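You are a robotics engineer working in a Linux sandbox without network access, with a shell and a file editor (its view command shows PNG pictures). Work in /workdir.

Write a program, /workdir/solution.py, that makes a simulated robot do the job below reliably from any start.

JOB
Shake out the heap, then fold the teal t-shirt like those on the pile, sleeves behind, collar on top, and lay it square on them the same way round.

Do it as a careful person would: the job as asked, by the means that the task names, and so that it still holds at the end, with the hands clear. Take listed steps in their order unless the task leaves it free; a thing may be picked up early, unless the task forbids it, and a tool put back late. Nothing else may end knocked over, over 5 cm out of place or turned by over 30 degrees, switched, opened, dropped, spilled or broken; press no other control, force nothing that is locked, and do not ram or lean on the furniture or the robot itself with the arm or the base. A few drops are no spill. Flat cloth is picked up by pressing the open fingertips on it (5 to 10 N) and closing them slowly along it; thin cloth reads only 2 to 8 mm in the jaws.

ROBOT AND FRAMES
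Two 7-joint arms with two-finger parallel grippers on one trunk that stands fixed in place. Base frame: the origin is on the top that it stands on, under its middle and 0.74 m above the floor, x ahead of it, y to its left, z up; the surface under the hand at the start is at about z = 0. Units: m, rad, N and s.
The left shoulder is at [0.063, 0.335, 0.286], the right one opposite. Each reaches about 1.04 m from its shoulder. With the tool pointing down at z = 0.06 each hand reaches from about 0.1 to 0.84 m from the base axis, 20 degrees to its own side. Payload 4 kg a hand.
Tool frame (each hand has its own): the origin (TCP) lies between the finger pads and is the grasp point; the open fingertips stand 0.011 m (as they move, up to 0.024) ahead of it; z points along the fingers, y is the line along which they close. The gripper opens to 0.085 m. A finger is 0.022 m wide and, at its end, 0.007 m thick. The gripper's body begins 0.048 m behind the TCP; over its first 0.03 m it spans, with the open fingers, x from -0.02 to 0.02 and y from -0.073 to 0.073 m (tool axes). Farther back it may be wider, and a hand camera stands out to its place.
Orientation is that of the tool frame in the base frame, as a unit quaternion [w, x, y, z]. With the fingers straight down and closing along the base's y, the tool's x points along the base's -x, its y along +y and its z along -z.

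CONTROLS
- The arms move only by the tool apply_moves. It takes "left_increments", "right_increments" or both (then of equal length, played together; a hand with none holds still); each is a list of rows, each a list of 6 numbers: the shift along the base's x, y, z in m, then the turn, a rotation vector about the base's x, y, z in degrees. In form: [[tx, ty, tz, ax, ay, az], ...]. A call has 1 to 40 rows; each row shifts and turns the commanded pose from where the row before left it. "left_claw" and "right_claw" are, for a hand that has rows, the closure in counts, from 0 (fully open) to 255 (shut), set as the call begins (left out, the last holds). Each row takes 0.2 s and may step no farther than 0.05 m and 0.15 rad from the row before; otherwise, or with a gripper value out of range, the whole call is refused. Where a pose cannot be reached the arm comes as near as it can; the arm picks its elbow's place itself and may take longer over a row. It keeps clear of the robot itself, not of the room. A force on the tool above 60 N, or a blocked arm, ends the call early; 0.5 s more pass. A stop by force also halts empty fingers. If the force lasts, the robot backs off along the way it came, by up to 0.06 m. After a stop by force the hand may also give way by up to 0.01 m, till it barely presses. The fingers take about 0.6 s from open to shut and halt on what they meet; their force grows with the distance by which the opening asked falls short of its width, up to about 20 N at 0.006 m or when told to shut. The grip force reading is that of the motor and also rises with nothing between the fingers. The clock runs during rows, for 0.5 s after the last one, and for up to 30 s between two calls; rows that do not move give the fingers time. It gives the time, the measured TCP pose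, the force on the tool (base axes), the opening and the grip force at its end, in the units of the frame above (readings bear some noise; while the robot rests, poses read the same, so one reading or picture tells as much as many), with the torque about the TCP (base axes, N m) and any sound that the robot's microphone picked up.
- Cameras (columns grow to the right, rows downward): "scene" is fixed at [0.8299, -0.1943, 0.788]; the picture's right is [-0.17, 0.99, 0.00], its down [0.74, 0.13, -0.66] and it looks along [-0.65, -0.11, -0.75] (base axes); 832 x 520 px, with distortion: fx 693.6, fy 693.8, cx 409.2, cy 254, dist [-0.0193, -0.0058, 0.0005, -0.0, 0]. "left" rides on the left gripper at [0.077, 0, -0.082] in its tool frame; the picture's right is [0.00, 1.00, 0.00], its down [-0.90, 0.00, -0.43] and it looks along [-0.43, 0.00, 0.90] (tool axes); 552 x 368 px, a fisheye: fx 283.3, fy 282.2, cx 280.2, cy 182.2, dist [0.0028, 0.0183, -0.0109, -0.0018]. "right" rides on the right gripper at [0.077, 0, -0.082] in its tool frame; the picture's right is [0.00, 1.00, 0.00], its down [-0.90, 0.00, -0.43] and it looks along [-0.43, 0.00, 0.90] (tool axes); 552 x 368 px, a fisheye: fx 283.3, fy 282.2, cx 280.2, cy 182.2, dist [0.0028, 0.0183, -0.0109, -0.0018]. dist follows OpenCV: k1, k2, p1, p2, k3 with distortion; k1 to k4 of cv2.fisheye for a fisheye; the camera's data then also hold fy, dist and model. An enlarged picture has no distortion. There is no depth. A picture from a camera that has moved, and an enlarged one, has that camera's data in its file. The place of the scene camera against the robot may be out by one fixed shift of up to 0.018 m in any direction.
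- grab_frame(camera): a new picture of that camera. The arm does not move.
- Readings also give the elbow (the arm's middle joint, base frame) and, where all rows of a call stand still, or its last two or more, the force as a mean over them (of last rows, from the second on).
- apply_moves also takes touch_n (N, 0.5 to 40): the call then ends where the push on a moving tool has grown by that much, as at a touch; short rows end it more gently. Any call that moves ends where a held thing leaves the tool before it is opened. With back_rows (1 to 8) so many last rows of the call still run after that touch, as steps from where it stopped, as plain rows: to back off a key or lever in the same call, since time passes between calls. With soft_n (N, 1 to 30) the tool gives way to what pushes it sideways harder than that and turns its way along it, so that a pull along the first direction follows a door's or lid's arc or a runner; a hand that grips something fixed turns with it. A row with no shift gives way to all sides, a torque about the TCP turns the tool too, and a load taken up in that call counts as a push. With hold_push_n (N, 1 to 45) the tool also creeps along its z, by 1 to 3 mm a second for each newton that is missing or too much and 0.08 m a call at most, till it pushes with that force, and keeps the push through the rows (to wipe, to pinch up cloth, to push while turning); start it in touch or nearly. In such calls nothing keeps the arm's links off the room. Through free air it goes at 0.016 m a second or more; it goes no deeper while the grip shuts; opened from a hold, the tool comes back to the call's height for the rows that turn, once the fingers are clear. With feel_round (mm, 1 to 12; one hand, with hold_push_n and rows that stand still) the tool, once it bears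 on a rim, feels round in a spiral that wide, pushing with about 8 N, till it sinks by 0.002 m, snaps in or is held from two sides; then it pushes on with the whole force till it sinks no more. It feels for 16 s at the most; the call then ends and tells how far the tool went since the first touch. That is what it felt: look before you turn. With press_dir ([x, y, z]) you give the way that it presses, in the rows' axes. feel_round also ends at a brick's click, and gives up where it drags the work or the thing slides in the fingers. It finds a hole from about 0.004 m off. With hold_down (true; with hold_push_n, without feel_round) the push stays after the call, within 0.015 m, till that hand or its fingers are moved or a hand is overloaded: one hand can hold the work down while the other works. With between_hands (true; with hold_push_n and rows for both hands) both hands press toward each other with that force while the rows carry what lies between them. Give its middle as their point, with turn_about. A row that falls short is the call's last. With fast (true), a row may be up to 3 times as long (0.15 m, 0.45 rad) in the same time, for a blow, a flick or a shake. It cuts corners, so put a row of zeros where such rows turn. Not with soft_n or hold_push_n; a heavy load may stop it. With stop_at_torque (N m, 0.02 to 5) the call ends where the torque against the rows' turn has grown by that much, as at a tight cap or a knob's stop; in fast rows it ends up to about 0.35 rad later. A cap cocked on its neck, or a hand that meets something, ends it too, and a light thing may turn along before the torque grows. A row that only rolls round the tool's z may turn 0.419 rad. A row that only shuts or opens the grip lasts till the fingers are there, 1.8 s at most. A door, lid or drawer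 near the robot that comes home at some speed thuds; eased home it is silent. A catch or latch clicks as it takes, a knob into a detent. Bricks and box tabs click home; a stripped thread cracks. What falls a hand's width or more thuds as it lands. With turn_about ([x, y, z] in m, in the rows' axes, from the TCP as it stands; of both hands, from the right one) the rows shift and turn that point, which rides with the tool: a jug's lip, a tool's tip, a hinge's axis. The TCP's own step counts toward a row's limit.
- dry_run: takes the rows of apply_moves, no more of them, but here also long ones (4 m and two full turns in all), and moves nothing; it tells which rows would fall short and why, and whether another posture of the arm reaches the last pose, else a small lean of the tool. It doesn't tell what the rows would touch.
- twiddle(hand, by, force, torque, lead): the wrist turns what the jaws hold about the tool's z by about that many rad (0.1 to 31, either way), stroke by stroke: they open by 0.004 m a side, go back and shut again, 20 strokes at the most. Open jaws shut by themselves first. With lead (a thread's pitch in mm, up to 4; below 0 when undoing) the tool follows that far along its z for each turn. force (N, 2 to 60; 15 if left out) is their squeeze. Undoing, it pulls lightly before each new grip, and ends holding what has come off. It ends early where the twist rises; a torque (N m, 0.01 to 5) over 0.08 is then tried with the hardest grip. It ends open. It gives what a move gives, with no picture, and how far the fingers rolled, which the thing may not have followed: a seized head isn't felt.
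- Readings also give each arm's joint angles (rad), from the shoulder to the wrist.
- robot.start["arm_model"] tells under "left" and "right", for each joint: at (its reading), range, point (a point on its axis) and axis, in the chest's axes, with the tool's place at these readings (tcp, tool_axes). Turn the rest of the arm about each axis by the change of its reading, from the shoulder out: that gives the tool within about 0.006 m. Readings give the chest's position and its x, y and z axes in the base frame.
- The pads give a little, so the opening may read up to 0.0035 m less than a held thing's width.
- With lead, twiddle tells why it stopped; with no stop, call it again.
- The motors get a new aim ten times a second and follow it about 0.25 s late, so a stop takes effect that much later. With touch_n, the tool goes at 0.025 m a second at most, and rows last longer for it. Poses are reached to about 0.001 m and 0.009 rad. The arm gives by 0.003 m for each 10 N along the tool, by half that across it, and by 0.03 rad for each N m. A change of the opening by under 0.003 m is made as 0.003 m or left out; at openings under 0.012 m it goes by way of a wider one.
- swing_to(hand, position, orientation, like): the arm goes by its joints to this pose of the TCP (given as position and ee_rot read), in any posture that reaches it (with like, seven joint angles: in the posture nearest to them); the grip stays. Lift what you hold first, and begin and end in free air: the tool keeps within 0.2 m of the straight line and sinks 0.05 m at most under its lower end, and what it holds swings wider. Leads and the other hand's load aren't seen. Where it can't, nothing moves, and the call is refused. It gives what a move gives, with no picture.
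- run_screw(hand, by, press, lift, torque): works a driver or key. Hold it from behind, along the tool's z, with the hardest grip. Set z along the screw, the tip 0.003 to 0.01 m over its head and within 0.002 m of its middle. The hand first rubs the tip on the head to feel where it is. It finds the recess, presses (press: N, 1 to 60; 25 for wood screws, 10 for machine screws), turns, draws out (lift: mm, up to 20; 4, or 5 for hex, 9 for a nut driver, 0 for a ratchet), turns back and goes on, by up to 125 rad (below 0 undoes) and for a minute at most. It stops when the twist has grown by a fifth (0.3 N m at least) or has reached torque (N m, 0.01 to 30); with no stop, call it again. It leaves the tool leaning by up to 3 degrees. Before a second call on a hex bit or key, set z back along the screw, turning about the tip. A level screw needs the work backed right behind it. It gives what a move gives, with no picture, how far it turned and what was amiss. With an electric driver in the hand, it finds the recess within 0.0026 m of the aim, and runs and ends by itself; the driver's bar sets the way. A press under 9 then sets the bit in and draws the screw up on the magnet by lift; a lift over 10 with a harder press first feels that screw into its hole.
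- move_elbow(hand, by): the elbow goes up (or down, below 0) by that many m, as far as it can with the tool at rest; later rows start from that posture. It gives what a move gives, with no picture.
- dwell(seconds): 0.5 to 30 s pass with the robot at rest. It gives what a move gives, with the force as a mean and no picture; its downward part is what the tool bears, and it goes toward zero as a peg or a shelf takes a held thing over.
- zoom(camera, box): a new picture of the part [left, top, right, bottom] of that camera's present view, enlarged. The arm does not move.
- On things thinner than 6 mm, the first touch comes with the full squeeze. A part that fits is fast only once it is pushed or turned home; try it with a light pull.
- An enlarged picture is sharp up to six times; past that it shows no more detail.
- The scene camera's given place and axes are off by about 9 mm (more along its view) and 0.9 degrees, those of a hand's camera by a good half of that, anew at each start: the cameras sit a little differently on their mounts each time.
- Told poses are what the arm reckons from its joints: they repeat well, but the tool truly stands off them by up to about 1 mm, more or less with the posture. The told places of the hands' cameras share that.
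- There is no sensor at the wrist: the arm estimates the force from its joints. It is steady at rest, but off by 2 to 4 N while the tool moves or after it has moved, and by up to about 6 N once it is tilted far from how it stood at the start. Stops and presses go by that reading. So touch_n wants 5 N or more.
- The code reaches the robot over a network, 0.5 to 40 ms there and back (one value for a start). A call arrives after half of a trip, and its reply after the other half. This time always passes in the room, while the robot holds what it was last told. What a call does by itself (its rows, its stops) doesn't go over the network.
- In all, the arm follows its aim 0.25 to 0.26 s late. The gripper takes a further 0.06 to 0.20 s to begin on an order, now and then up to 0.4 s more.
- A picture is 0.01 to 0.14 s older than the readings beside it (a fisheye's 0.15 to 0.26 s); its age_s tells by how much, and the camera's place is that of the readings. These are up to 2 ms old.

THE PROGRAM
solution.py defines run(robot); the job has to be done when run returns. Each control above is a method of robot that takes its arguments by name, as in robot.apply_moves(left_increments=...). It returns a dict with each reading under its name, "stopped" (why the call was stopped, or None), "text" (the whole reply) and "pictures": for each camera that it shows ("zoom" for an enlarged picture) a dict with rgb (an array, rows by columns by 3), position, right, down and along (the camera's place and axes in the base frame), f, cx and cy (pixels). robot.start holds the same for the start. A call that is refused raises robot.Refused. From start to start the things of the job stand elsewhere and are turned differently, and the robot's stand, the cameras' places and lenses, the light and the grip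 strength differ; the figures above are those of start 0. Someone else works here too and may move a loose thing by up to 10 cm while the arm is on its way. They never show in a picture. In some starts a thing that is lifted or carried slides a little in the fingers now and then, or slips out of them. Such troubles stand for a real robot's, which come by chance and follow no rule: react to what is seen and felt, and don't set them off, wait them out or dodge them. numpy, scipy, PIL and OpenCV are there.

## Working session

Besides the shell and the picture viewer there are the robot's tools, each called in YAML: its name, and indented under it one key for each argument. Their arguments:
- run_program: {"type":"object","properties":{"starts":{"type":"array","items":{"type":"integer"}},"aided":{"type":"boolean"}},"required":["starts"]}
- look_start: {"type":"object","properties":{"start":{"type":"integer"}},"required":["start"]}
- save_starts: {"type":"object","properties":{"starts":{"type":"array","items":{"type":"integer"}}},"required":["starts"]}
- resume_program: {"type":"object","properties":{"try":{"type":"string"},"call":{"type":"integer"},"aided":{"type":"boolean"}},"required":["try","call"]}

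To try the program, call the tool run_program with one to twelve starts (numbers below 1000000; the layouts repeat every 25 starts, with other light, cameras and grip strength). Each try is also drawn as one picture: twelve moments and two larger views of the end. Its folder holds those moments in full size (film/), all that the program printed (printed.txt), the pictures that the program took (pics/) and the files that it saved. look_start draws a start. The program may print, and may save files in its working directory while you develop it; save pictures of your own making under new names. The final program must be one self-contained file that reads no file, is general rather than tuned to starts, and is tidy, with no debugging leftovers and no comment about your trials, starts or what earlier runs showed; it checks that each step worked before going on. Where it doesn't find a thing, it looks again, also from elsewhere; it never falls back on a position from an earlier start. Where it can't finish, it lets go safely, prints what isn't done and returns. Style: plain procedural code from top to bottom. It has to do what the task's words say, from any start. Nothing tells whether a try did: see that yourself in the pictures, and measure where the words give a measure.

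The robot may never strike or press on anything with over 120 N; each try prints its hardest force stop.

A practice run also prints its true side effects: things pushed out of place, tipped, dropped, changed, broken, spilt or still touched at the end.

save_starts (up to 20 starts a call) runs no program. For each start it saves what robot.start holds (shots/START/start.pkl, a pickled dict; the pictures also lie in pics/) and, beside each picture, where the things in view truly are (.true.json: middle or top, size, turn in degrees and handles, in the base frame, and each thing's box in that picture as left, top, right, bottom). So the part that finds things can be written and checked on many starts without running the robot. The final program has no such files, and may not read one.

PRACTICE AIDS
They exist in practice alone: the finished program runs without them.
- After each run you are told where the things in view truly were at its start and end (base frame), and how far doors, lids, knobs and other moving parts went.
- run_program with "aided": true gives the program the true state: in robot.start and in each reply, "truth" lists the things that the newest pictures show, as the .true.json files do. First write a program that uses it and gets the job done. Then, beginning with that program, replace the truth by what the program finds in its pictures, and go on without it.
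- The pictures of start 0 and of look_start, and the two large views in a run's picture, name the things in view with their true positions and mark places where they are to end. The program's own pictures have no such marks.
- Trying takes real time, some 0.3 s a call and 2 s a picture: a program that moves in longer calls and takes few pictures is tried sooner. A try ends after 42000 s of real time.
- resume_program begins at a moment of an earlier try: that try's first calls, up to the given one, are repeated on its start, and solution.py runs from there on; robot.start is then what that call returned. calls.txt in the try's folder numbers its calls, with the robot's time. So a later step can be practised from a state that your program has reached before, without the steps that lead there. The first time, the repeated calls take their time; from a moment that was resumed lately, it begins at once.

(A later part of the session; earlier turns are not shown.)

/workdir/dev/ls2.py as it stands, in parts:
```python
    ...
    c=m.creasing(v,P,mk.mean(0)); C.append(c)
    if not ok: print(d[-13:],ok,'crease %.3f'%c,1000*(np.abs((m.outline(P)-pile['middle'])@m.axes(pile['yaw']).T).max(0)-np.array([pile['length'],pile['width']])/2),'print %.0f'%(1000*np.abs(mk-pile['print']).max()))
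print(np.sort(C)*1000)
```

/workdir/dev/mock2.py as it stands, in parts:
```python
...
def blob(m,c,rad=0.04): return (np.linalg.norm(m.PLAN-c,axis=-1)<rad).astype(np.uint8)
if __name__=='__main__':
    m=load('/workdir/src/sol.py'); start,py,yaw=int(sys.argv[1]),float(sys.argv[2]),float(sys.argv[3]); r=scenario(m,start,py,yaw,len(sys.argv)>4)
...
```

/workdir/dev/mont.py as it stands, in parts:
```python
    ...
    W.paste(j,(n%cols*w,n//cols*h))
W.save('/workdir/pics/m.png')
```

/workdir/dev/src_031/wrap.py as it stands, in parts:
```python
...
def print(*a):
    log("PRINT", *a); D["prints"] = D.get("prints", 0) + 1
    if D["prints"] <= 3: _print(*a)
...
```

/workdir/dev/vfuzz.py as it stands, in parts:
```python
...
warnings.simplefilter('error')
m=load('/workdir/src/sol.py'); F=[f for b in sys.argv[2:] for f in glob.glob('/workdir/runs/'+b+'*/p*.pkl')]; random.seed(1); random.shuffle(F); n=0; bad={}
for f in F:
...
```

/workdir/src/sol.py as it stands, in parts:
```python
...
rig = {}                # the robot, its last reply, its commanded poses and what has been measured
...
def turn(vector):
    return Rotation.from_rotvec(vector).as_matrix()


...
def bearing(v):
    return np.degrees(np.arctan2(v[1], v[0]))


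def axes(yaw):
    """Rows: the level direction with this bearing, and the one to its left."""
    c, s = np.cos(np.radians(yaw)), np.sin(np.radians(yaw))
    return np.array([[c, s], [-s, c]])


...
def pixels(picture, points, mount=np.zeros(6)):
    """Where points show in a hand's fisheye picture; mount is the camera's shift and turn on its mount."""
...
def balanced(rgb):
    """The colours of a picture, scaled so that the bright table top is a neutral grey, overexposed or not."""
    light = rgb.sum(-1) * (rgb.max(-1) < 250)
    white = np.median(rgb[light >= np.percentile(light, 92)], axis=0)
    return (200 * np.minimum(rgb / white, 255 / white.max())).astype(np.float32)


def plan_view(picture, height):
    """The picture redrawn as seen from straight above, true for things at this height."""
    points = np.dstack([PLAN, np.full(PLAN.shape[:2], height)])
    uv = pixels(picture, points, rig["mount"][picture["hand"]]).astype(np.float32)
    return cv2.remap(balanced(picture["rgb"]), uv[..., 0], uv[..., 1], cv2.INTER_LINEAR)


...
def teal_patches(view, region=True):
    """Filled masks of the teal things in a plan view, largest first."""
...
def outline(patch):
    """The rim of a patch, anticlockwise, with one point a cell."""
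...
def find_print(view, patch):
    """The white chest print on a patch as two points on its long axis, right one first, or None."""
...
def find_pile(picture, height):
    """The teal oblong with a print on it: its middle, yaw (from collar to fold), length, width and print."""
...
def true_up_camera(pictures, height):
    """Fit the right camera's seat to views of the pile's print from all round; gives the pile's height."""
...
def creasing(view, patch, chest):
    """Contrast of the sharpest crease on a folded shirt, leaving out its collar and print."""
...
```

View /workdir/runs/034_start2000/film.png

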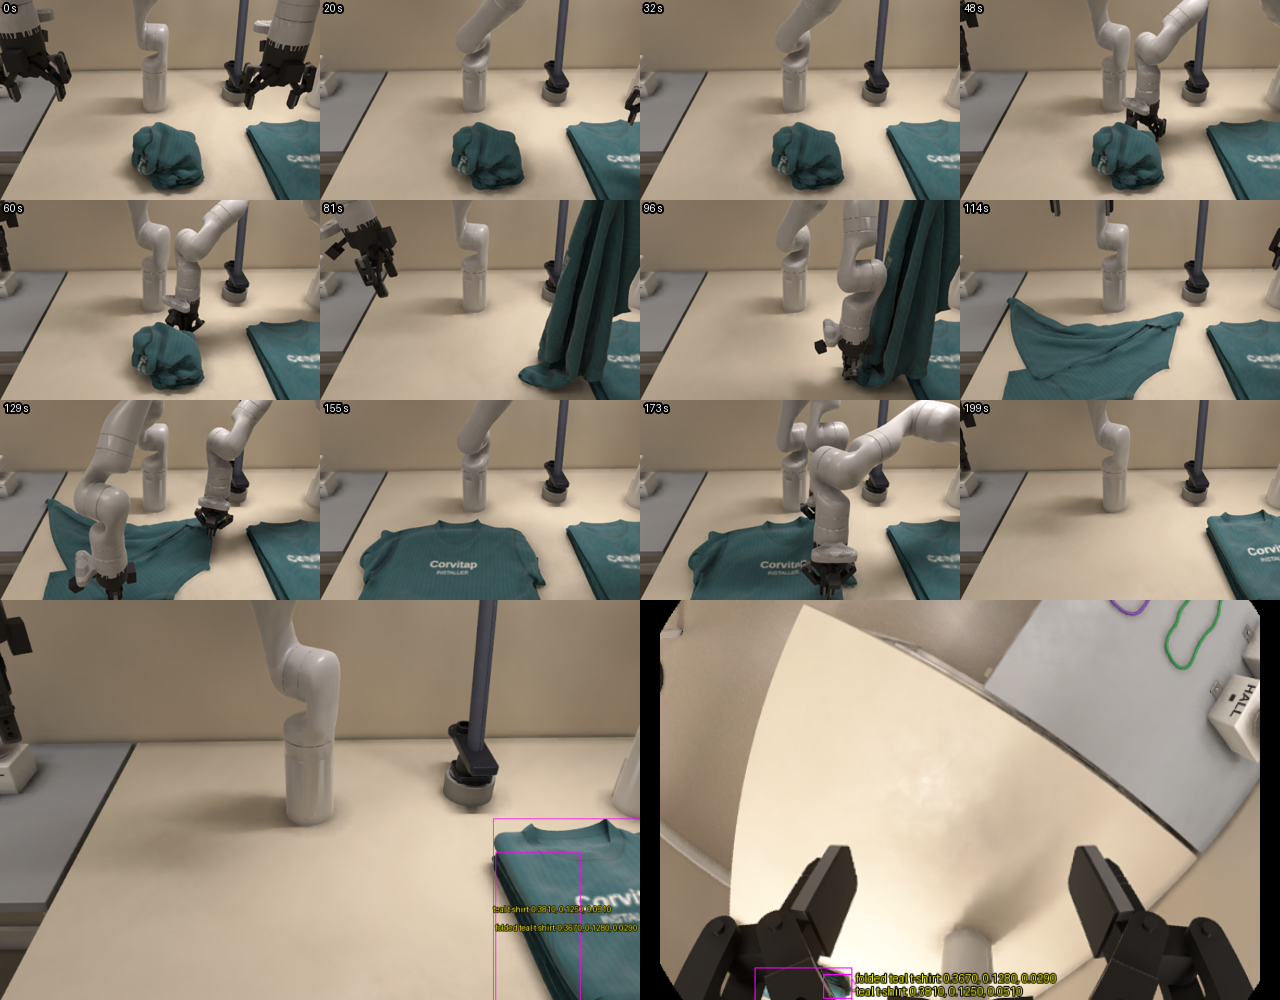

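```bash
cd /workdir; cat runs/034_start2000/pics/132_right.json; echo; sed -n 330,720p solution.py
```

```text
{"position": [0.4136, 0.1244, 0.5363], "right": [-0.0006, -0.9999, -0.0166], "down": [-0.9605, -0.0041, 0.2785], "along": [-0.2785, 0.0161, -0.9603], "f": 283.3, "cx": 280.2, "cy": 182.2, "fy": 282.2, "dist": [0.0028, 0.0183, -0.0109, -0.0018], "model": "fisheye", "age_s": 0.207}
    stations, rows = {}, {}
    for hand, way in poses.items():
        own = stations[hand] = way[:1]
        for mark in marks:
            i = min(int(mark), len(spans) - 1)
            a, b = way[i:i + 2]
            own.append((a[0] + (mark - i) * (b[0] - a[0]), turn((mark - i) * turn_between(a[1], b[1])) @ a[1]))
        rows[hand] = [np.r_[b[0] - a[0], np.degrees(turn_between(a[1], b[1]))] for a, b in zip(own, own[1:])]
    size = np.array(list(rows.values()))
    fast = np.linalg.norm(size[..., :3], axis=-1).max() > 0.0499 or np.linalg.norm(size[..., 3:], axis=-1).max() > 8.5
    reached = play(rows, gaps, bool(fast))
    if reached == len(marks):
        rig["aim"].update({hand: way[-1] for hand, way in poses.items()})
    elif tries > 1:
        untwist(HANDS, 0)
        follow({hand: own[reached + 1:] for hand, own in stations.items()}, speed, gaps, tries - 1)
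    else:
        raise RuntimeError("a hand fell short of its aim")


def move(ways, speed=0.45, gaps=None):
    if not all(holds(hand) for hand in HANDS):
        untwist(HANDS, 0.9)
    follow(plan(ways), speed, gaps)


def set_jaws(gaps):
    play({hand: [np.zeros(6)] for hand in gaps}, gaps)


def wait(seconds):
    rig["reply"] = rig["robot"].dwell(seconds=seconds)


def holds(hand):
    return HELD < rig["reply"][hand + "_finger_gap"] < 0.025


def pinch(spots, gap, height=0.0):
    """Press the open fingertips on the cloth at each hand's (x, y, yaw), shut them slowly along it,
    and try the hold with a short lift."""
    def pressing(hand, opening, lift=0.0):
        frame = rig["aim"][hand][1]
        ahead = TIP - 0.013 * (max(opening - 0.008, 0) / 0.077) ** 2
        z = height + lift - 0.001 + 0.011 * abs(frame[2, 0]) + opening / 2 * abs(frame[2, 1])
        return [(np.r_[spots[hand][:2], z] - ahead * frame[:, 2], frame)]

    move({hand: [at(x, y, height + 0.13, yaw, firm=3)] for hand, (x, y, yaw) in spots.items()},
         gaps=dict.fromkeys(spots, gap))
    untwist(spots, 0.35)
    move({hand: [at(x, y, height + 0.06, yaw, firm=30), at(x, y, height + 0.012, yaw, firm=300)]
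          for hand, (x, y, yaw) in spots.items()}, 0.2)
    follow({hand: pressing(hand, gap) for hand in spots}, 0.045)
    closing = [(opening, 0) for opening in np.linspace(gap, 0, round(gap / 0.015) + 1)[1:-1]]
    for opening, lift in closing + [(0.008, 0), (0, 0), (0, 0.004), (0, 0.05)]:
        with suppress(RuntimeError):    # cloth that gives way or slips ends a call; the opening tells which it was
            follow({hand: pressing(hand, opening, lift) for hand in spots}, 0.15, dict.fromkeys(spots, opening))
    if not all(holds(hand) for hand in spots):
        follow({hand: pressing(hand, 0, 0.01) for hand in spots}, 0.15)
        let_go(spots)
        raise RuntimeError("the fingers got no hold")


def let_go(hands, gap=0.04):
    """Open the jaws and rise clear of the cloth."""
    set_jaws(dict.fromkeys(hands, gap))
    move({hand: [at(*where(hand)[:2], max(where(hand)[2], 0.15), where(hand)[3], firm=3)] for hand in hands}, 0.3)


def parked(hand):
    place = to_work([*rig["parked"][hand], 0.3])
    return at(*place, outward(hand, place))


# ---------------------------------------------------------------- seeing

def pixels(picture, points, mount=np.zeros(6)):
    """Where points show in a hand's fisheye picture; mount is the camera's shift and turn on its mount."""
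    frame = np.array([picture["right"], picture["down"], picture["along"]])
    local = ((points - np.array(picture["position"])) @ frame.T - mount[:3]) @ turn(mount[3:])
    radius = np.hypot(local[..., 0], local[..., 1]) + 1e-12
    angle = np.arctan2(radius, local[..., 2])
    bent = angle * np.polyval(np.r_[picture["dist"][::-1], 1], np.minimum(angle, 1.2) ** 2)
    return local[..., :2] * (bent / radius)[..., None] * [picture["f"], picture["fy"]] + [picture["cx"], picture["cy"]]


def take_picture(hand):
    """A picture from a hand's camera, once the arm has come to rest."""
    wait(0.5)
    picture = rig["robot"].grab_frame(camera=hand)["pictures"][hand]
    turned = {name: np.array(picture[name]) @ rig["work"] for name in ("right", "down", "along")}
    return dict(picture, **turned, position=to_work(picture["position"]), hand=hand)


def balanced(rgb):
    """The colours of a picture, scaled so that the bright table top is a neutral grey, overexposed or not."""
    light = rgb.sum(-1) * (rgb.max(-1) < 250)
    white = np.median(rgb[light >= np.percentile(light, 92)], axis=0)
    return (200 * np.minimum(rgb / white, 255 / white.max())).astype(np.float32)


def plan_view(picture, height):
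    """The picture redrawn as seen from straight above, true for things at this height."""
    points = np.dstack([PLAN, np.full(PLAN.shape[:2], height)])
    uv = pixels(picture, points, rig["mount"][picture["hand"]]).astype(np.float32)
    return cv2.remap(balanced(picture["rgb"]), uv[..., 0], uv[..., 1], cv2.INTER_LINEAR)


def disc(radius):
    return cv2.getStructuringElement(cv2.MORPH_ELLIPSE, (2 * round(radius / CELL) + 1,) * 2)


def teal_tint(rgb):
    colour = cv2.GaussianBlur(rgb, (0, 0), 0.7)
    return (colour[..., 1:].min(-1) - colour[..., 0]) / (colour.sum(-1) + 30)


def work_is_behind(picture):
    """Whether the teal things in a picture of the scene lie behind the trunk."""
    teal = (teal_tint(balanced(picture["rgb"])) > 0.06).astype(np.uint8)
    rows, columns = np.nonzero(cv2.morphologyEx(teal, cv2.MORPH_OPEN, np.ones((7, 7))))
    rays = (np.c_[columns - picture["cx"], rows - picture["cy"], 0 * rows + picture["f"]]
            @ [picture["right"], picture["down"], picture["along"]])
    return len(rays) > 0 and np.median(picture["position"][0] - picture["position"][2] * rays[:, 0] / rays[:, 2]) < 0


def teal_patches(view, region=True):
    """Filled masks of the teal things in a plan view, largest first."""
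    tint = teal_tint(view)
    teal = tint > 0.27 * np.median(np.r_[tint[tint > 0.07], 0.1])
    teal = cv2.morphologyEx((teal & region).astype(np.uint8), cv2.MORPH_OPEN, disc(CELL))
    rims = sorted(cv2.findContours(teal, cv2.RETR_EXTERNAL, cv2.CHAIN_APPROX_NONE)[0], key=cv2.contourArea)[::-1]
    return [cv2.drawContours(np.zeros_like(teal), [rim], 0, 1, -1) for rim in rims
            if cv2.contourArea(rim) * CELL ** 2 > 0.002]


def outline(patch):
    """The rim of a patch, anticlockwise, with one point a cell."""
    rim = max(cv2.findContours(patch, cv2.RETR_EXTERNAL, cv2.CHAIN_APPROX_NONE)[0], key=len)[:, 0]
    rim = gaussian_filter1d(PLAN[rim[:, 1], rim[:, 0]], 1.2, axis=0, mode="wrap")
    if cv2.contourArea(rim.astype(np.float32), True) < 0:
        rim = rim[::-1]
    run_of = np.r_[0, np.cumsum(np.linalg.norm(np.diff(rim, axis=0), axis=1))]
    return np.stack([np.interp(np.arange(0, run_of[-1], CELL), run_of, column) for column in rim.T], 1)


def find_print(view, patch):
    """The white chest print on a patch as two points on its long axis, right one first, or None."""
    inside = cv2.erode(patch, disc(0.012)) > 0
    if not inside.any():
        return None
    red = view[..., 0]
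    cloth, brightest = np.median(red[inside]), np.percentile(red[inside], 99.7)
    if brightest < 1.45 * cloth:
        return None
    white = np.clip((red - cloth) / (brightest - cloth) - 0.3, 0, 0.5) * inside
    count, labels = cv2.connectedComponents(cv2.dilate((white > 0.1).astype(np.uint8), disc(0.012)))
    for label in sorted(range(1, count), key=lambda k: -white[labels == k].sum())[:3]:
        points, weights = PLAN[labels == label], white[labels == label]
        middle = np.average(points, axis=0, weights=weights)
        spread, directions = np.linalg.eigh(np.cov(points.T, aweights=weights, bias=True))
        if 0.006 ** 2 < spread[0] < 0.024 ** 2 and 0.028 ** 2 < spread[1] < 0.055 ** 2:
            arm = directions[:, 1] * np.sqrt(spread[1]) * (1 if directions[1, 1] > 0 else -1)
            return np.array([middle - arm, middle + arm])
    return None


def find_pile(picture, height):
    """The teal oblong with a print on it: its middle, yaw (from collar to fold), length, width and print."""
    view = plan_view(picture, height)
    for patch in teal_patches(view):
        rim, mark = outline(patch), find_print(view, patch)
        _, sides, angle = cv2.minAreaRect(rim.astype(np.float32))
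        if mark is None or patch.sum() * CELL ** 2 < 0.8 * np.prod(sides) or not 0.2 < min(sides) <= max(sides) < 0.45:
            continue
        yaw = near_angle(angle, bearing(mark[1] - mark[0]) - 90, 90)
        along, across = axes(yaw) @ (rim - mark.mean(0)).T
        left, right = (np.median(across[(abs(along) < 0.12) & (across * side > 0)]) for side in (1, -1))
        collar, fold = along.min(), np.median(along[(abs(across) < 0.1) & (along > 0)])
        middle = mark.mean(0) + np.array([collar + fold, left + right]) / 2 @ axes(yaw)
        return {"middle": middle, "yaw": yaw, "length": fold - collar, "width": left - right, "top": height,
                "print": mark, "slant": bearing(mark[1] - mark[0]) - yaw, "near": rim[:, 1].min()}
    return None


def true_up_camera(pictures, height):
    """Fit the right camera's seat to views of the pile's print from all round; gives the pile's height."""
    seen = []
    for picture in pictures:
        view = plan_view(picture, height)
        for patch in teal_patches(view):
            mark = find_print(view, patch)
            if mark is not None and np.linalg.norm(mark - rig["pile"]["print"], axis=1).max() < 0.05:
                seen.append((picture, pixels(picture, np.c_[mark, [height] * 2])))
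    if len(seen) < 4:
        return None

    def misfit(x):
        mark = np.c_[x[6:10].reshape(2, 2), [x[10]] * 2]
        off = np.array([pixels(picture, mark, x[:6]) - uv for picture, uv in seen])
        return np.r_[off.mean(1).ravel() / 0.4, (off[:, 1] - off[:, 0]).ravel() / 1.5, x[:3] / 0.004, x[3:6] / 0.008]

    fit = least_squares(misfit, np.r_[np.zeros(6), rig["pile"]["print"].ravel(), height], x_scale=0.01)
    if np.abs(fit.fun).max() > 5:
        return None
    rig["mount"]["right"] = fit.x[:6]
    return fit.x[10]


def find_table_edge(picture):
    """x of the table's far edge: where its bright top ends, beside the pile."""
    x, y = PLAN[:, 0, 0], PLAN[0, :, 1]
    red = plan_view(picture, 0)[:, (y < rig["pile"]["near"] - 0.03) & (y > -0.65), 0]
    light = np.percentile(red, 60, axis=1)
    in_view = np.roll(red.min(1) > 0, -5) & (x > rig["pile"]["middle"][0] + 0.05)
    return x[np.argmin(gaussian_filter1d(light, 1.5, order=1) * in_view)]


def beside_pile():
    """Mask of the part of the plan view in which the shirt is worked on."""
    behind = PLAN[..., 0] < rig["pile"]["middle"][0] - rig["pile"]["length"] / 2 - 0.04
    return (PLAN[..., 1] > -0.85) & ((PLAN[..., 1] < rig["pile"]["near"] - 0.015) | behind)


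def grip_on_tip(patch, tip):
    """(x, y, yaw) for pinching a tip of cloth: a little inside it, closing where the cloth is narrowest."""
    cloth = PLAN[patch > 0]
    spot = cloth[np.linalg.norm(cloth - tip, axis=1) < 0.042].mean(0)
    near = cloth[np.linalg.norm(cloth - spot, axis=1) < 0.06] - spot
    yaw = min(range(0, 180, 10), key=lambda a: np.exp(-(near @ axes(a)[0] / 0.02) ** 2).sum())
    return spot[0], spot[1], yaw


def find_tip(patch, toward, missed):
    """The point of a patch that stands out farthest, the more so toward a side, among those that a hand can get at
    and away from those where a pinch has just missed."""
    free = (PLAN[..., 0] < rig["edge"] - 0.015) & (PLAN[..., 1] < rig["pile"]["near"] - 0.04) & (PLAN[..., 1] > -0.73)
    ahead = (PLAN - rig["origin"][:2]) @ rig["work"][0, :2]
    free &= ahead < 0 if rig["behind"] else ahead > 0.1
    feet = [(rig["origin"], 0.15), (to_work([-0.11, 0, 0]), 0.09)] + [(p, 0.17) for p in rig["shoulder"].values()]
    for place, room in feet + [(tip, 0.015 * 2 ** i) for i, tip in enumerate(missed)]:
        free &= np.linalg.norm(PLAN - place[:2], axis=-1) > min(room, 0.17)
    score = np.linalg.norm(PLAN - PLAN[patch > 0].mean(0) + toward, axis=-1) * patch * free
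    return PLAN.reshape(-1, 2)[score.argmax()] if score.any() else None


def find_yoke(rim, reach=5):
    """Indices of the two collar tips on an outline that shows the neck and both shoulders, or None.
    reach is how many points of HALF_YOKE beyond the neck have to match on each side."""
    count = len(rim)
    before, after = unit(rim - np.roll(rim, 7, 0)), unit(np.roll(rim, -7, 0) - rim)
    bend = np.arctan2(before[:, 0] * after[:, 1] - before[:, 1] * after[:, 0], (before * after).sum(1))
    tips = np.flatnonzero((bend > 0.5) & (bend >= np.max([np.roll(bend, k) for k in range(-6, 7)], axis=0)))
    half = HALF_YOKE[:reach + 1]
    shape = np.vstack([half[::-1] * [-1, 1], [[0, 0.019]], half]) @ [1, 1j]
    steps = np.round(np.array([0, 0.03, 0.07, 0.11, SHOULDER])[:reach] / CELL).astype(int)
    best, least = None, 0.0026 * reach
    for a in tips:
        for b in a + (tips - a) % count:
            if not 0.13 < (b - a) * CELL < 0.21:
                continue
            points = rim[np.r_[a - steps[::-1], a + (b - a) * np.arange(1, 4) // 4, b + steps] % count] @ [1, 1j]
            points, model = points - points.mean(), shape - shape.mean()
            points = points * np.exp(-1j * np.angle(points @ model.conj()))
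            dip = (points[reach + 1] - (points[reach - 1] + points[reach + 3]) / 2).imag
            misfit = np.sqrt(np.mean(np.abs(points - model) ** 2))
            if dip > 0.008 and misfit < least:
                best, least = (a, b), misfit
    return best


def along_shoulders(view, patch, distance, inset=0.0):
    """(x, y, yaw) inside the outline at this distance from either collar tip, or None where the neck doesn't show.
    The wearer's left side comes first."""
    rim = outline(patch)
    yoke = find_yoke(rim)
    if yoke is None:
        return None
    spots = []
    for i in (yoke[0] - round(distance / CELL), yoke[1] + round(distance / CELL)):
        yaw = bearing(rim[(i + 12) % len(rim)] - rim[(i - 12) % len(rim)])
        spots.append(np.r_[rim[i % len(rim)] + inset * axes(yaw)[1], yaw])
    collar = rim[np.array(yoke) % len(rim)]
    chest = collar.mean(0) + 0.17 * axes(bearing(collar[1] - collar[0]))[1]
    red = view[(np.linalg.norm(PLAN - chest, axis=-1) < 0.07) & (cv2.erode(patch, disc(0.012)) > 0), 0]
    front_up = (red > 1.6 * np.median(view[patch > 0, 0])).sum() > 60
    return spots if front_up else spots[::-1]


def find_shoulders(view, patch, deeper):
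    """Each hand's (x, y, yaw) for pinching a shoulder so that the shirt will hang facing along x, or None."""
    spots = along_shoulders(view, patch, SHOULDER, 0.01 + deeper / 2)
    if spots is None:
        return None
    lead, other = rig["lead"], OTHER[rig["lead"]]
    line = (spots[1] - spots[0])[:2]
    crossed = unit(line) @ unit(rig["shoulder"][other] - rig["shoulder"][lead])[:2] < 0.6
    if crossed or max(spots[0][0], spots[1][0]) > rig["edge"] - 0.02:
        return None
    return {hand: (x, y, near_angle(yaw, bearing(line), 180)) for hand, (x, y, yaw) in zip((lead, other), spots)}


def find_chest(view, patch):
    """Middle and yaw of the print on a shirt that lies front up, along x and with its collar laid out, or None."""
    mark = find_print(view, patch)
    if mark is None:
        return None
    yaw = bearing(mark[1] - mark[0]) - rig["pile"]["slant"]
    along, across = axes(yaw) @ (outline(patch) - mark.mean(0)).T
    if abs(yaw) > 20 or along[abs(across) < 0.1].min() > 0.035 - PRINT_DEPTH:
        return None
    return mark.mean(0), yaw


def find_half_fold(view, patch):
    """A shirt lying front up with its lower half under it: middle of the fold, yaw toward it and length."""
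    found = find_chest(view, patch)
    if found is None:
        return None
    rim, (chest, yaw) = outline(patch), found
    along, across = axes(yaw) @ (rim - chest).T
    on_fold = (along > 0) & (abs(across) < 0.15)
    slope, depth = np.polyfit(across[on_fold], along[on_fold], 1)
    bow = np.abs(along[on_fold] - depth - slope * across[on_fold]).max()
    if bow > 0.015 or min(across.max(), -across.min()) < 0.19:
        return None
    yaw -= np.degrees(np.arctan(slope)) / 2
    collar = np.array([-PRINT_DEPTH, 0])
    yoke = find_yoke(rim, 2)
    if yoke is not None:
        seen = axes(yaw) @ (rim[np.array(yoke) % len(rim)].mean(0) - chest)
        collar = seen if np.linalg.norm(seen - collar) < 0.025 else collar
    return {"fold": chest + np.array([depth, collar[1] / 2]) @ axes(yaw), "yaw": yaw, "length": depth - collar[0],
            "skew": slope}


def find_overhang(picture):
    """The same for a half-folded shirt lying across the pile, from its print and the side that is on the table."""
    pile = rig["pile"]
    view = plan_view(picture, pile["top"])
    high, low = teal_patches(view), teal_patches(plan_view(picture, 0.004))
    found = find_chest(view, high[0]) if high and low else None
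    if found is None:
        return None
    chest, yaw = found
    along, across = axes(yaw) @ (outline(low[0]) - chest).T
    if across[along > 0].min() > -0.19:
        return None
    step = 0.18 * pile["top"]   # cloth taken up by the way down from the pile
    on_side_fold = abs(across - step + (pile["width"] + EASE) / 2) < 0.012
    shoulder, depth = np.percentile(along[on_side_fold], [25, 75])
    return {"fold": chest + np.array([depth, step]) @ axes(yaw), "yaw": yaw, "skew": 0,
            "length": depth - shoulder + COLLAR_RISE}


def creasing(view, patch, chest):
    """Contrast of the sharpest crease on a folded shirt, leaving out its collar and print."""
    along, across = np.moveaxis((PLAN - chest) @ axes(rig["pile"]["yaw"]).T, -1, 0)
    plain = (cv2.erode(patch, disc(0.016)) > 0) & (along > -0.08) & ((abs(along) > 0.05) | (abs(across) > 0.095))
    light = np.log(view[..., 1:].mean(-1) + 1)
    contrast = np.abs(cv2.GaussianBlur(light, (0, 0), 1.5) - cv2.GaussianBlur(light, (0, 0), 3))
    return np.percentile(contrast[plain], 99)


# ---------------------------------------------------------------- looking about

def look_down(y, height=0.46, x=0.355):
    """A picture from the right hand, high over the table, with the left arm out of the way."""
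    move({"left": [parked("left") if y > -0.25 else at(0.38, 0.1, 0.3, -45)],
          "right": [at(x, y, height, 0, lean=130 * abs(0.45 - x), firm=3)]}, 0.5, dict.fromkeys(HANDS, OPEN))
    return take_picture("right")


def look_beside(x, y):
    """The same from over a place beside the pile, or from as near to it as the hand can get."""
    x, y = np.clip((x, y), *rig["over"])
    return look_down(y, x=x)


def measure_pile(height, x=0.355):
    """Measure the pile from straight above, looking along the table until it shows."""
    last = [rig["pile"]["middle"][1]] if "pile" in rig else []
    for y in last + rig["scan"]:
        pile = find_pile(look_down(y, 0.42, x), height)
        if pile and abs(pile["middle"][1] - y) > 0.05:
            pile = find_pile(look_down(min(pile["middle"][1], max(rig["scan"])), 0.42, x), height) or pile
        if pile:
            rig["pile"] = pile
            return
    raise RuntimeError("no pile of folded shirts is in sight")
```

```bash
cd /workdir; sed -n 720,1110p solution.py
```

```text
def face_the_work():
    """Bring both arms to the side of the trunk where the work lies, and set the work frame."""
    if not rig["behind"]:
        swing_to_point("left", parked("left"))
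        swing_to_point("right", at(0.4, -0.2, 0.4, 0))
        return
    set_work_frame(180)
    for hand in HANDS[::-1]:
        now = np.array(rig["reply"][hand + "_joint angles"])
        for joints in OVER_THE_TOP[np.abs(OVER_THE_TOP - now)[:, :4].sum(1).argmin():]:
            swing_to_joints(hand, np.r_[joints[:6], joints[6] * np.sign(now[6])])
    measure_pile(0.04, 0.48)
    pile = rig["pile"]
    set_work_frame(180 + pile["yaw"], TRUNK_PLACE)
    pile["middle"] = axes(pile["yaw"]) @ pile["middle"] + TRUNK_PLACE


def survey():
    """Find the pile and its height, true up the right camera, and find the table's edge."""
    face_the_work()
    for _ in range(3):
        measure_pile(0.04)
        pictures = [take_picture("right")]
        for yaw, lean, back, z in ((-30, 0, -0.03, 0.16), (60, 45, 0.16, 0.2), (150, 15, 0.0, 0.38)):
            move({"right": [at(*(rig["pile"]["print"].mean(0) - back * axes(yaw)[0]), z, yaw, lean, 3)]})
            pictures.append(take_picture("right"))
        pictures.append(look_beside(0.355, -0.32))
        height = true_up_camera(pictures, 0.04)
        pile = height and find_pile(pictures[0], height)
        if pile:
            rig["pile"] = pile
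            rig["edge"] = find_table_edge(pictures[-1])
            return
    raise RuntimeError("the views of the pile don't agree")


def see_shirt(picture):
    """Plan view and patch of the shirt beside the pile; the patch is None where there is none."""
    pile = find_pile(picture, rig["pile"]["top"])
    if pile and pile["width"] < rig["pile"]["width"] + 0.05:
        shift = (pile["print"] - rig["pile"]["print"]).mean(0)
        if 0.015 < np.linalg.norm(shift) < 0.15:
            rig["pile"].update(middle=rig["pile"]["middle"] + shift, near=rig["pile"]["near"] + shift[1],
                               print=pile["print"])
    view = plan_view(picture, 0.004)
    patches = teal_patches(view, beside_pile())
    return view, patches[0] if patches else None


def look_at_heap():
    """A picture from right over the heap, where its height doesn't shift its outline."""
    picture = look_beside(0.355, -0.32)
    patch = see_shirt(picture)[1]
    if patch is not None:
        over = np.clip(0.85 * PLAN[patch > 0].mean(0) + 0.15 * where("right")[:2], *rig["over"])
        if np.linalg.norm(over - where("right")[:2]) > 0.043:
            return look_beside(*over)
    return picture


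# ---------------------------------------------------------------- shaking out

def pick_up(x, y, yaw, height=0.0):
    """Take the shirt with the lead hand, or with the other where that doesn't reach."""
    beyond = y < -0.27 if rig["behind"] else y < -0.36
    hand = OTHER[rig["lead"]] if beyond else rig["lead"]
    from_mast, from_foot = (np.subtract((x, y), p[:2]) for p in (to_work([-0.1, 0, 0]), rig["shoulder"][hand]))
    if np.linalg.norm(from_mast) < 0.17:
        yaw = bearing(from_mast)
    elif np.linalg.norm(from_foot) < 0.26:
        yaw = bearing(from_foot) + np.clip(near_angle(yaw - bearing(from_foot), 0, 180), -30, 30)
    else:
        yaw = near_angle(yaw, outward(hand, (x, y)), 180)
    move({hand: [at(x, y, 0.25, yaw)], OTHER[hand]: [parked(OTHER[hand])]}, 0.5)
    pinch({hand: (x, y, yaw)}, 0.075, height + 0.002)


def lay_down(hand):
    """Lay the shirt that a hand holds along the table with the held end last; gives where that lies."""
    start, end = np.array(rig["laying"][hand])
    x, y, z, yaw = where(hand)[:4]
    out, turned = start + [0.05, 0], outward(hand, start)
    move({hand: [at(x, y, max(z, 0.25), yaw), at(*out, max(z, 0.4), turned, 20), at(*out, 0.8, turned, 50),
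                 at(*start, 0.95 * np.linalg.norm(end - start), turned)], OTHER[hand]: [parked(OTHER[hand])]}, 0.3)
    untwist([hand], 0.35)
    move({hand: [at(*end, 0.02, outward(hand, end))]}, 0.3)
    let_go([hand])
    return end


def shake():
    """Lift the shirt clear of the table with the lead hand, and shake it till it hangs out."""
    hand, top = rig["lead"], rig["shake"]
    x, y, z, yaw = where(hand)[:4]
    halfway = max((x + top[0]) / 2, top[0] - 0.1), max((y + top[1]) / 2, top[1] - 0.03)
    move({hand: [at(x, max(y, halfway[1] - 0.05), max(z, 0.2), yaw), at(*halfway, max(z, 0.55), outward(hand, halfway)),
                 at(*top, 0.88, outward(hand, top), 70)], OTHER[hand]: [parked(OTHER[hand])]}, 0.35)
    jerk = np.array([0, 0, 0.1, 0, 0, 0])
    play({hand: [-jerk, 0 * jerk, jerk, 0 * jerk] * 3}, fast=True)


def take_lowest_corner():
    """Trail the hanging shirt on the table and pinch its end with the other hand; gives the free span."""
    hand, other, near = rig["lead"], OTHER[rig["lead"]], rig["pile"]["near"]
    landing, top = np.array(rig["landing"][:2]), rig["landing"][2]
    hold, leans = ((0.29, near - 0.08), (30, 10)) if rig["behind"] else ((0.38, min(near - 0.03, -0.06)), (40, 40))
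    watching = at(0.62, -0.3, 0.28, -30, lean=-20) if rig["behind"] else at(0.38, hold[1] - 0.47, 0.28, -90, lean=-20)
    way, drag = unit(watching[:2] - hold), bearing(landing - hold)

    def holding(place, z, lean):
        toward, across = lean * axes(rig["spin"])[0]
        return at(*place, z, outward(hand, place) + rig["spin"], toward, tilt=across)

    move({hand: [holding(landing, top, 75)]}, 0.3)
    untwist([hand], 0.5)
    wait(1)
    for z, least in ((top - 0.2, 0.11), (0.53, 0.13), (0.42, 0.15), (0.28, 0.11)):
        move({hand: [holding(landing - 0.2 * axes(drag)[0], z + 0.02, leans[0]), holding(hold, z, leans[1])],
              other: [parked(other), watching]}, 0.24, {other: OPEN})
        view = plan_view(take_picture(other), 0.008)
        patches = teal_patches(view, beside_pile() & (PLAN[..., 0] < rig["edge"] - 0.01))
        if not patches:
            continue
        rim = np.vstack([outline(patch) for patch in patches])
        tip = rim[np.argmax(rim @ way)]
        if (tip - hold) @ way > least:
            x, y, yaw = grip_on_tip(sum(patches), tip)
            yaw = drag + np.clip(near_angle(yaw - drag, 0, 180), 0 if rig["behind"] else -40, 40)
            pinch({other: (x, y, yaw)}, 0.065 if z > 0.5 else 0.045, 0.001)     # a narrow pinch takes less of a bundle
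            return min(z + (tip - hold) @ way - 0.08, 0.72)
    raise RuntimeError("no end of the shirt trails on the table")


def spread_ahead(span):
    """Ways that lower the stretched shirt beyond the table's edge and draw it in flat."""
    edge = rig["edge"]
    left = min(rig["pile"]["near"] - 0.04, -0.1, span / 2 - 0.42)
    right = max(left - span, -0.82)
    path = [(edge - 0.07, 0.55), (edge + 0.11, 0.5), (edge + 0.11, 0.23), (edge - 0.07, 0.08)]
    ends = {"left": (0.14, left), "right": (0.05 + max(right + 0.72, 0), max(right, -0.735))}
    ways = {}
    for hand, y in (("left", left), ("right", right)):
        now, end = where(hand), ends[hand]
        ways[hand] = [at(0.43, (now[1] + y) / 2, max(now[2], 0.3), -80)] + [at(x, y, z, -85) for x, z in path]
        ways[hand] += [at(end[0] + 0.03, y, 0.06, -85), at(*end, 0.02, -85)]
    return ways


def spread_behind(span):
    """Ways that lay the shoulders of the stretched shirt down from above, between the mast and the pile,
    and lead its hem round the foot of the left arm."""
    y = rig["pile"]["near"] - 0.085
    right = [(0.42, 0.6), (0.49, 0.56), (0.52, 0.52), (0.44, 0.41), (0.31, 0.24), (0.17, 0.12)] + [(0.04, 0.02)] * 2
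    left = [at(*((x, y) + span * axes(-71)[0]), z, -10) for x, z in right[1:4]]
    round_foot = [(42, 0.47, 10), (88, 0.44, 30), (118, 0.33, 45), (140, 0.08, 50)]
    left += [at(*(rig["shoulder"]["left"][:2] + 0.2 * axes(angle)[0]), z, yaw) for angle, z, yaw in round_foot]
    return {"right": [at(x, y if x > 0.1 else max(y, -0.06), z, 100 - 100 * z, 30 * x) for x, z in right],
            "left": [at(0.58, -0.3, 0.3, -10)] + left}


def shake_out():
    """Shake the shirt that the lead hand holds, and spread it on the table by two opposite corners. Where it hangs
    too short to be held by a corner, it is left in the other hand instead. Gives whether it was spread."""
    lead, other = rig["lead"], OTHER[rig["lead"]]
    shake()
    span = take_lowest_corner()
    if span < 0.56 or not holds(lead):
        a, b = where(lead), where(other)
        move({lead: [at(*a[:2], 0.1, a[3])], other: [at(*(a[:2] + 0.3 * unit(b[:2] - a[:2])), 0.15, b[3])]}, 0.25)
        let_go([lead])
        return False
    ways = spread_behind(span) if rig["behind"] else spread_ahead(span)
    move({hand: way[:3] for hand, way in ways.items()}, 0.3)
    move({hand: way[3:] for hand, way in ways.items()}, 0.245)
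    let_go(HANDS, 0.05)
    return True


# ---------------------------------------------------------------- folding

def fold_in_half(shoulders, length, deeper):
    """Hang the shirt by its shoulders, lay its lower half down going out and the rest on it coming back.
    Where the table has no room for it, it is laid partly across the pile."""
    pile, behind = rig["pile"], rig["behind"]
    span = np.clip(np.linalg.norm(np.subtract(shoulders["left"], shoulders["right"])[:2]), 0.38, 0.42)
    side = {hand: SIDE[hand] * SIDE[rig["lead"]] for hand in HANDS}
    if behind:
        middle, fold, aside = pile["near"] + 0.06, pile["middle"][0] + pile["length"] / 2, 0
        floor, flip = {"left": 0, "right": pile["top"]}, {"left": -1, "right": 1}
        hem, pull = {"left": (0.028, 0.03), "right": (0.02, pile["top"])}, {"left": 0.008, "right": 0}
    else:
        middle, fold, aside = np.clip(pile["near"] - 0.33, -0.47, -0.39), rig["edge"] - 0.028, 0.013
        floor, flip, hem, pull = (dict.fromkeys(HANDS, same) for same in (0, 1, (0.016, 0), 0))
    upper, lower = length - 0.052 - deeper, SHIRT_LENGTH - length
    y = {hand: middle + side[hand] * span / 2 for hand in HANDS}

    def hanging(hand, x, off, z):
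        tilt = np.interp(x, (0.2, 0.57), (55, -15)) if behind and hand == "left" else -25
        return at(x, y[hand] + off, z, -90 * flip[hand], flip[hand] * side[hand] * SLOPE, 3, tilt * flip[hand])

    def over_hem(hand, *path):
        return [hanging(hand, x + hem[hand][0], off, z + hem[hand][1]) for x, off, z in path]

    def lying(*path):
        return {hand: [at(fold - upper - pull[hand] + x, y[hand], floor[hand] + z,
                          -90 * flip[hand] - side[hand] * (SLOPE + 20), firm=3, tilt=-22 * (flip[hand] > 0))
                       for x, z in path] for hand in HANDS}

    spots = {hand: (*spot[:2], spot[2] + 90 - 90 * flip[hand]) for hand, spot in shoulders.items()}
    pinch(spots, 0.031 + deeper)
    raised = (0.42, -0.06, 0.64) if behind else (0.3, aside, 0.6)
    move({hand: [at(x, y0 + 0.08 * behind, 0.2, yaw)] + over_hem(hand, raised, (fold - lower - 0.04, aside, 0.63))
          for hand, (x, y0, yaw) in spots.items()}, 0.3)
    wait(1.5)
    move({hand: over_hem(hand, (fold - lower + 0.12, 0.7 * aside, 0.53))
          + [hanging(hand, fold + 0.03, 0, floor[hand] + upper + 0.03)] for hand in HANDS}, 0.2)
    move(lying((0.06, 0.06), (-0.006, 0.012)), 0.2)
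    set_jaws(dict.fromkeys(HANDS, 0.035))
    move(lying((-0.015, 0.018), (-0.041, 0.02)), 0.08)
    let_go(HANDS, 0.035)


def fold_onto_pile(half):
    """Lift the shirt along the side fold that is next to the left arm, so that this side hangs behind it, and
    lay it on the pile: the other sleeve and side first, then the front over them."""
    pile, sign = rig["pile"], SIDE[rig["lead"]]
    side = (pile["width"] + EASE) / 2
    ridge = SIDE_GAP / 2
    front = 2 * side - ridge
    hem = SHIRT_LENGTH - half["length"] - 0.2 * sign * half["skew"]
    from_fold = {"left": -0.025, "right": max(0.008 - hem, 0.052 - half["length"])}
    spots = {hand: (*(half["fold"] + np.array([from_fold[hand], sign * side]) @ axes(half["yaw"])), half["yaw"])
             for hand in HANDS}
    pinch(spots, SIDE_GAP, 0.002)
    middle = pile["middle"] - ((0.002, 0.006) if rig["behind"] else (0, -0.003)) @ axes(pile["yaw"])
    fold = (pile["length"] + half["length"]) / 4

    # While the shirt hangs, a twist holds its collar out. Behind the trunk, where the left hand has to lean far
    # over, a flare and a slight stretch keep the folded edge from curling in.
    twist, flare = {"left": 0, "right": 10 * sign}, {"left": 28 * rig["behind"], "right": 0}
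    back = {"left": 0.005 * rig["behind"], "right": 0.01 * rig["behind"]}

    def over_pile(hand, across, z, firm):
        hangs = z > 0.1
        place = middle + np.array([fold + from_fold[hand] - back[hand] * hangs, sign * across]) @ axes(pile["yaw"])
        return at(*place, pile["top"] + z, pile["yaw"] + twist[hand] * hangs, flare[hand] * hangs, firm)

    def both(*path):
        return {hand: [over_pile(hand, *point) for point in path] for hand in HANDS}

    ways = both((0.185 - side, front + 0.23, 1))
    move({hand: [at(x, y - sign * 0.05, 0.2, yaw + twist[hand]), at(x, y, 0.52, yaw + twist[hand])] + ways[hand]
          for hand, (x, y, yaw) in spots.items()}, 0.24)
    wait(1.5)
    move(both((0.08 - side, front + 0.12, 1), (-0.052 - side, front + 0.046, 1)), 0.18)
    move(both((-0.042 - side, front + 0.02, 1), (side - ridge - 0.052, 0.06, 3),
              (side - ridge + 0.003, 0.014, 30)), 0.18)
    set_jaws(dict.fromkeys(HANDS, 0.03))
    move(both((side + 0.01, 0.03, 3)), 0.1)
    let_go(HANDS, 0.03)


def lies_square():
    """Whether the pile, with the shirt on it, shows the print in its place, has kept its outline and is smooth."""
    pile = rig["pile"]
    view = plan_view(look_down(pile["middle"][1], 0.42), pile["top"] + 0.015)
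    patches = teal_patches(view)
    mark = find_print(view, patches[0]) if patches else None
    if mark is None or np.abs(mark - pile["print"]).max() > 0.025:
        return False
    extent = np.abs((outline(patches[0]) - pile["middle"]) @ axes(pile["yaw"]).T).max(0)
    overhang = extent - np.array([pile["length"], pile["width"]]) / 2
    return all(overhang < (0.031, 0.026)) and creasing(view, patches[0], mark.mean(0)) < 0.05


def take_off_pile(tries):
    """Pinch the shirt where it lies on the pile, at another place each time."""
    pile = rig["pile"]
    place = np.array([(-0.145, 0.08), (0, 0), (0.09, 0.07), (0, -0.08)][tries % 4])
    pick_up(*(pile["middle"] + place @ axes(pile["yaw"])), pile["yaw"], pile["top"])


# ---------------------------------------------------------------- the job

def side_to_take(job, view, patch):
    """Toward which side to look for a tip to shake the shirt by. Held by the wearer's left sleeve, it spreads with
    the shoulders ready for both hands; where that sleeve isn't known, any corner leads to it in the end."""
    if job["state"] == "heap":
        return -0.03, 0.015
    if job["state"] == "halved":
        return 0, -0.3 if find_print(view, patch) is None else 0.3
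    sleeves = along_shoulders(view, patch, SLEEVE)
    if sleeves:
        return 3 * (sleeves[0][:2] - PLAN[patch > 0].mean(0))
    like_a_rope = patch.sum() * CELL ** 2 < 0.1
    held_corner, lowest_corner = (-0.3, 0.3), (0.5, 0)
    return held_corner if like_a_rope and job["spreads"] % 3 else lowest_corner


def next_step(job):
    """See how things stand and do the step that follows from it; gives True when the job is done."""
    lead, other = rig["lead"], OTHER[rig["lead"]]
    if holds(lead):
        job["state"] = "heap"
        if holds(other):
            let_go([other])
        if job["failures"] > 1:
            lay_down(lead)
        elif shake_out():
            job.update(state="spread", spreads=job["spreads"] + 1)
        return False
    if holds(other):
        job["state"] = "heap"
        pick_up(*lay_down(other), -90)
        return False

    picture = look_at_heap() if job["state"] == "heap" else look_beside(0.43, -0.39)
    view, patch = see_shirt(picture)
    if patch is None:
        job["searches"] += 1
        take_off_pile(job["searches"] - 1)
        return False

    length = rig["pile"]["length"] + EASE
    if job["state"] == "halved" and job["failures"] < TRIES:
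        half = find_overhang(picture) if rig["behind"] else find_half_fold(view, patch)
        if half and abs(half["length"] - length) < 0.02 and abs(half["skew"]) < 0.1:
            if not rig["behind"]:
                measure_pile(rig["pile"]["top"])
            fold_onto_pile(half)
            job["state"] = "heap"
            return lies_square()
    if job["state"] == "spread" and job["failures"] < TRIES:
        deeper = 0.006 * job["failures"]
        shoulders = find_shoulders(view, patch, deeper)
        if shoulders:
            fold_in_half(shoulders, length, deeper)
            job["state"] = "halved"
            return False

    tip = find_tip(patch, side_to_take(job, view, patch), job["missed"])
    if tip is None:
        raise RuntimeError("no part of the shirt lies within reach")
    job["missed"].append(tip)
    pick_up(*grip_on_tip(patch, tip))
    job["missed"].clear()
    return False


def stand_clear():
    """Put down on the table whatever is still held, and take both hands up and away."""
    troubles = RuntimeError, rig["robot"].Refused
    for hand in HANDS:
        with suppress(*troubles):
            if holds(hand):
                let_go([OTHER[hand]])
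                lay_down(hand)
    with suppress(*troubles):
        let_go(HANDS, OPEN)
    with suppress(*troubles):
        move({hand: [parked(hand)] for hand in HANDS})


def run(robot):
    arm = robot.start["arm_model"]["left"]
    chain = np.vstack([np.array(arm["point"])[1::2], arm["tcp"]])
    behind = work_is_behind(robot.start["pictures"]["scene"])
    rig.clear()
    rig.update(BEHIND if behind else AHEAD, behind=behind, robot=robot, reply=robot.start, aim={}, shoulder={},
               mount=dict.fromkeys(HANDS, np.zeros(6)), links=np.linalg.norm(np.diff(chain, axis=0), axis=1))
    set_work_frame(0)
    job = {"state": "heap", "spreads": 0, "searches": 0, "missed": [], "failures": 0, "knocks": 0}
    done = False
    for _ in range(STEPS):
        try:
            if "edge" not in rig:
                survey()
            done, job["failures"] = next_step(job), 0
        except (RuntimeError, robot.Refused) as trouble:
            print("A step failed:", trouble)
            job["failures"] += 1
            job["knocks"] += "force" in str(trouble)
        if done or job["failures"] >= 2 * TRIES or job["knocks"] > ("edge" in rig):
            break
    if "edge" in rig:
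        stand_clear()
    print("The shirt lies folded on the pile." if done else "Not done: the shirt is not neatly folded on the pile.")
```

```bash
cd /workdir/dev; cat > cfin.py <<'EOF'
"""plan views of the last right picture of clean runs: cfin.py NNN [first count]"""
import sys, glob, json, os
sys.path.insert(0,'/workdir/src')
import numpy as np, cv2
from PIL import Image
import sol as S
def load(p):
    d=json.load(open(p[:-4]+'.json')); d['rgb']=np.array(Image.open(p).convert('RGB')); d['hand']='right'
    return d
def towork(d,W,o):
    d=dict(d)
    for n in ('right','down','along'): d[n]=np.array(d[n])@W
    d['position']=np.array(d['position'])@W+o
    return d
def setup(run):
    ps=sorted(glob.glob(run+'/pics/*_right.png'))[1:]
    P=[load(p) for p in ps]
    behind=P[0]['position'][0]<0
    S.rig.clear(); S.rig.update(mount={'right':np.zeros(6),'left':np.zeros(6)},behind=behind)
    W=np.eye(3); o=np.zeros(3)
    if behind:
        W=S.turn([0,0,np.pi])
        for d in P[:4]:
            pl=S.find_pile(towork(d,W,o),0.04)
            if pl: break
        W=S.turn([0,0,np.radians(180+pl['yaw'])]); o=np.r_[S.TRUNK_PLACE,0]
    P=[towork(d,W,o) for d in P]
    k=[i for i,d in enumerate(P) if d['position'][2]<0.33][0]
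    S.rig['pile']=S.find_pile(P[k-1],0.04)
    h=S.true_up_camera(P[k-1:k+4],0.04)
    S.rig['pile']=S.find_pile(P[k-1],h)
    return P,k,ps,W,o
def view(d,h,pile,res=0.001,half=0.22):
    g=np.arange(-half,half,res)
    A,B=np.meshgrid(g,np.arange(-0.19,0.19,res),indexing='ij')
    pts=pile['middle']+np.stack([A,B],-1)@S.axes(pile['yaw'])
    uv=S.pixels(d,np.dstack([pts,np.full(A.shape,h)]),S.rig['mount']['right']).astype(np.float32)
    im=cv2.remap(S.balanced(d['rgb']),uv[...,0],uv[...,1],cv2.INTER_CUBIC)
    im=(255*(np.clip(im,0,255)/255)**0.6).astype(np.uint8)
    L,Wd=pile['length']/2,pile['width']/2
    cv2.rectangle(im,(int((0.19-Wd)/res),int((half-L)/res)),(int((0.19+Wd)/res),int((half+L)/res)),(255,255,0),1)
    return im
if __name__=='__main__':
    T=[]
    for run in sorted(glob.glob('/workdir/runs/%s_*'%sys.argv[1])):
        P,k,ps,W,o=setup(run); pile=S.rig['pile']
        v=S.plan_view(P[-1],pile['top']+0.015); pa=S.teal_patches(v)[0]; mark=S.find_print(v,pa)
        rel=(S.outline(pa)-pile['middle'])@S.axes(pile['yaw']).T
        L,Wd=pile['length']/2,pile['width']/2
        ov=np.array([-rel[:,0].min()-L,rel[:,0].max()-L,-rel[:,1].min()-Wd,rel[:,1].max()-Wd])*1000
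        print(run[-4:],'pile %.3f %.3f top %.3f'%(2*L,2*Wd,pile['top']),'over collar/fold/-y/+y',ov.round(),
          'print',None if mark is None else (((mark-pile['print']).mean(0)@S.axes(pile['yaw']).T)*1000).round(),
          'rot %.1f'%(S.bearing(mark[1]-mark[0])-S.bearing(pile['print'][1]-pile['print'][0])) if mark is not None else '',
          'crease %.3f'%S.creasing(v,pa,mark.mean(0)) if mark is not None else '')
        im=view(P[-1],pile['top']+0.015,pile)
        cv2.putText(im,run[-4:],(4,16),0,0.5,(255,0,0),1); T.append(im)
    while len(T)%4: T.append(0*T[0])
    Image.fromarray(np.vstack([np.hstack(T[i:i+4]) for i in range(0,len(T),4)])).save('/workdir/pics/m.png')
EOF
python cfin.py 034 2>&1 | tail -14
```

```text
2000 pile 0.353 0.273 top 0.036 over collar/fold/-y/+y [10. 12. 10.  8.] print [-2. -6.] rot 0.2 crease 0.019
2001 pile 0.352 0.273 top 0.035 over collar/fold/-y/+y [16. 12. 16. 10.] print [-6. -6.] rot 0.8 crease 0.017
2002 pile 0.348 0.270 top 0.036 over collar/fold/-y/+y [23.  6. 11. 11.] print [-9.  4.] rot 3.2 crease 0.020
2003 pile 0.349 0.271 top 0.033 over collar/fold/-y/+y [ 9. 19. 15. 13.] print [4. 2.] rot 0.5 crease 0.019
2004 pile 0.351 0.273 top 0.034 over collar/fold/-y/+y [13. 14.  4. 17.] print [-4.  0.] rot -0.7 crease 0.022
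2005 pile 0.350 0.272 top 0.036 over collar/fold/-y/+y [13.  3.  7. 10.] print [-4. -3.] rot -0.3 crease 0.020
2006 pile 0.350 0.271 top 0.035 over collar/fold/-y/+y [12. 19. 13. 18.] print [-5. -5.] rot -1.8 crease 0.021
2007 pile 0.352 0.274 top 0.035 over collar/fold/-y/+y [ 4. 10.  8.  6.] print [ 8. -8.] rot 1.9 crease 0.023
2008 pile 0.354 0.274 top 0.038 over collar/fold/-y/+y [20.  4.  8. 16.] print [-9.  1.] rot -0.3 crease 0.025
2009 pile 0.350 0.272 top 0.032 over collar/fold/-y/+y [11. 14. 10. 10.] print [-3. -9.] rot -0.5 crease 0.024
2010 pile 0.352 0.274 top 0.036 over collar/fold/-y/+y [12.  6.  5. 15.] print [ 0. -5.] rot 0.3 crease 0.019
2011 pile 0.353 0.274 top 0.036 over collar/fold/-y/+y [ 9.  7. 10. 13.] print [-1. -4.] rot 0.0 crease 0.020
```

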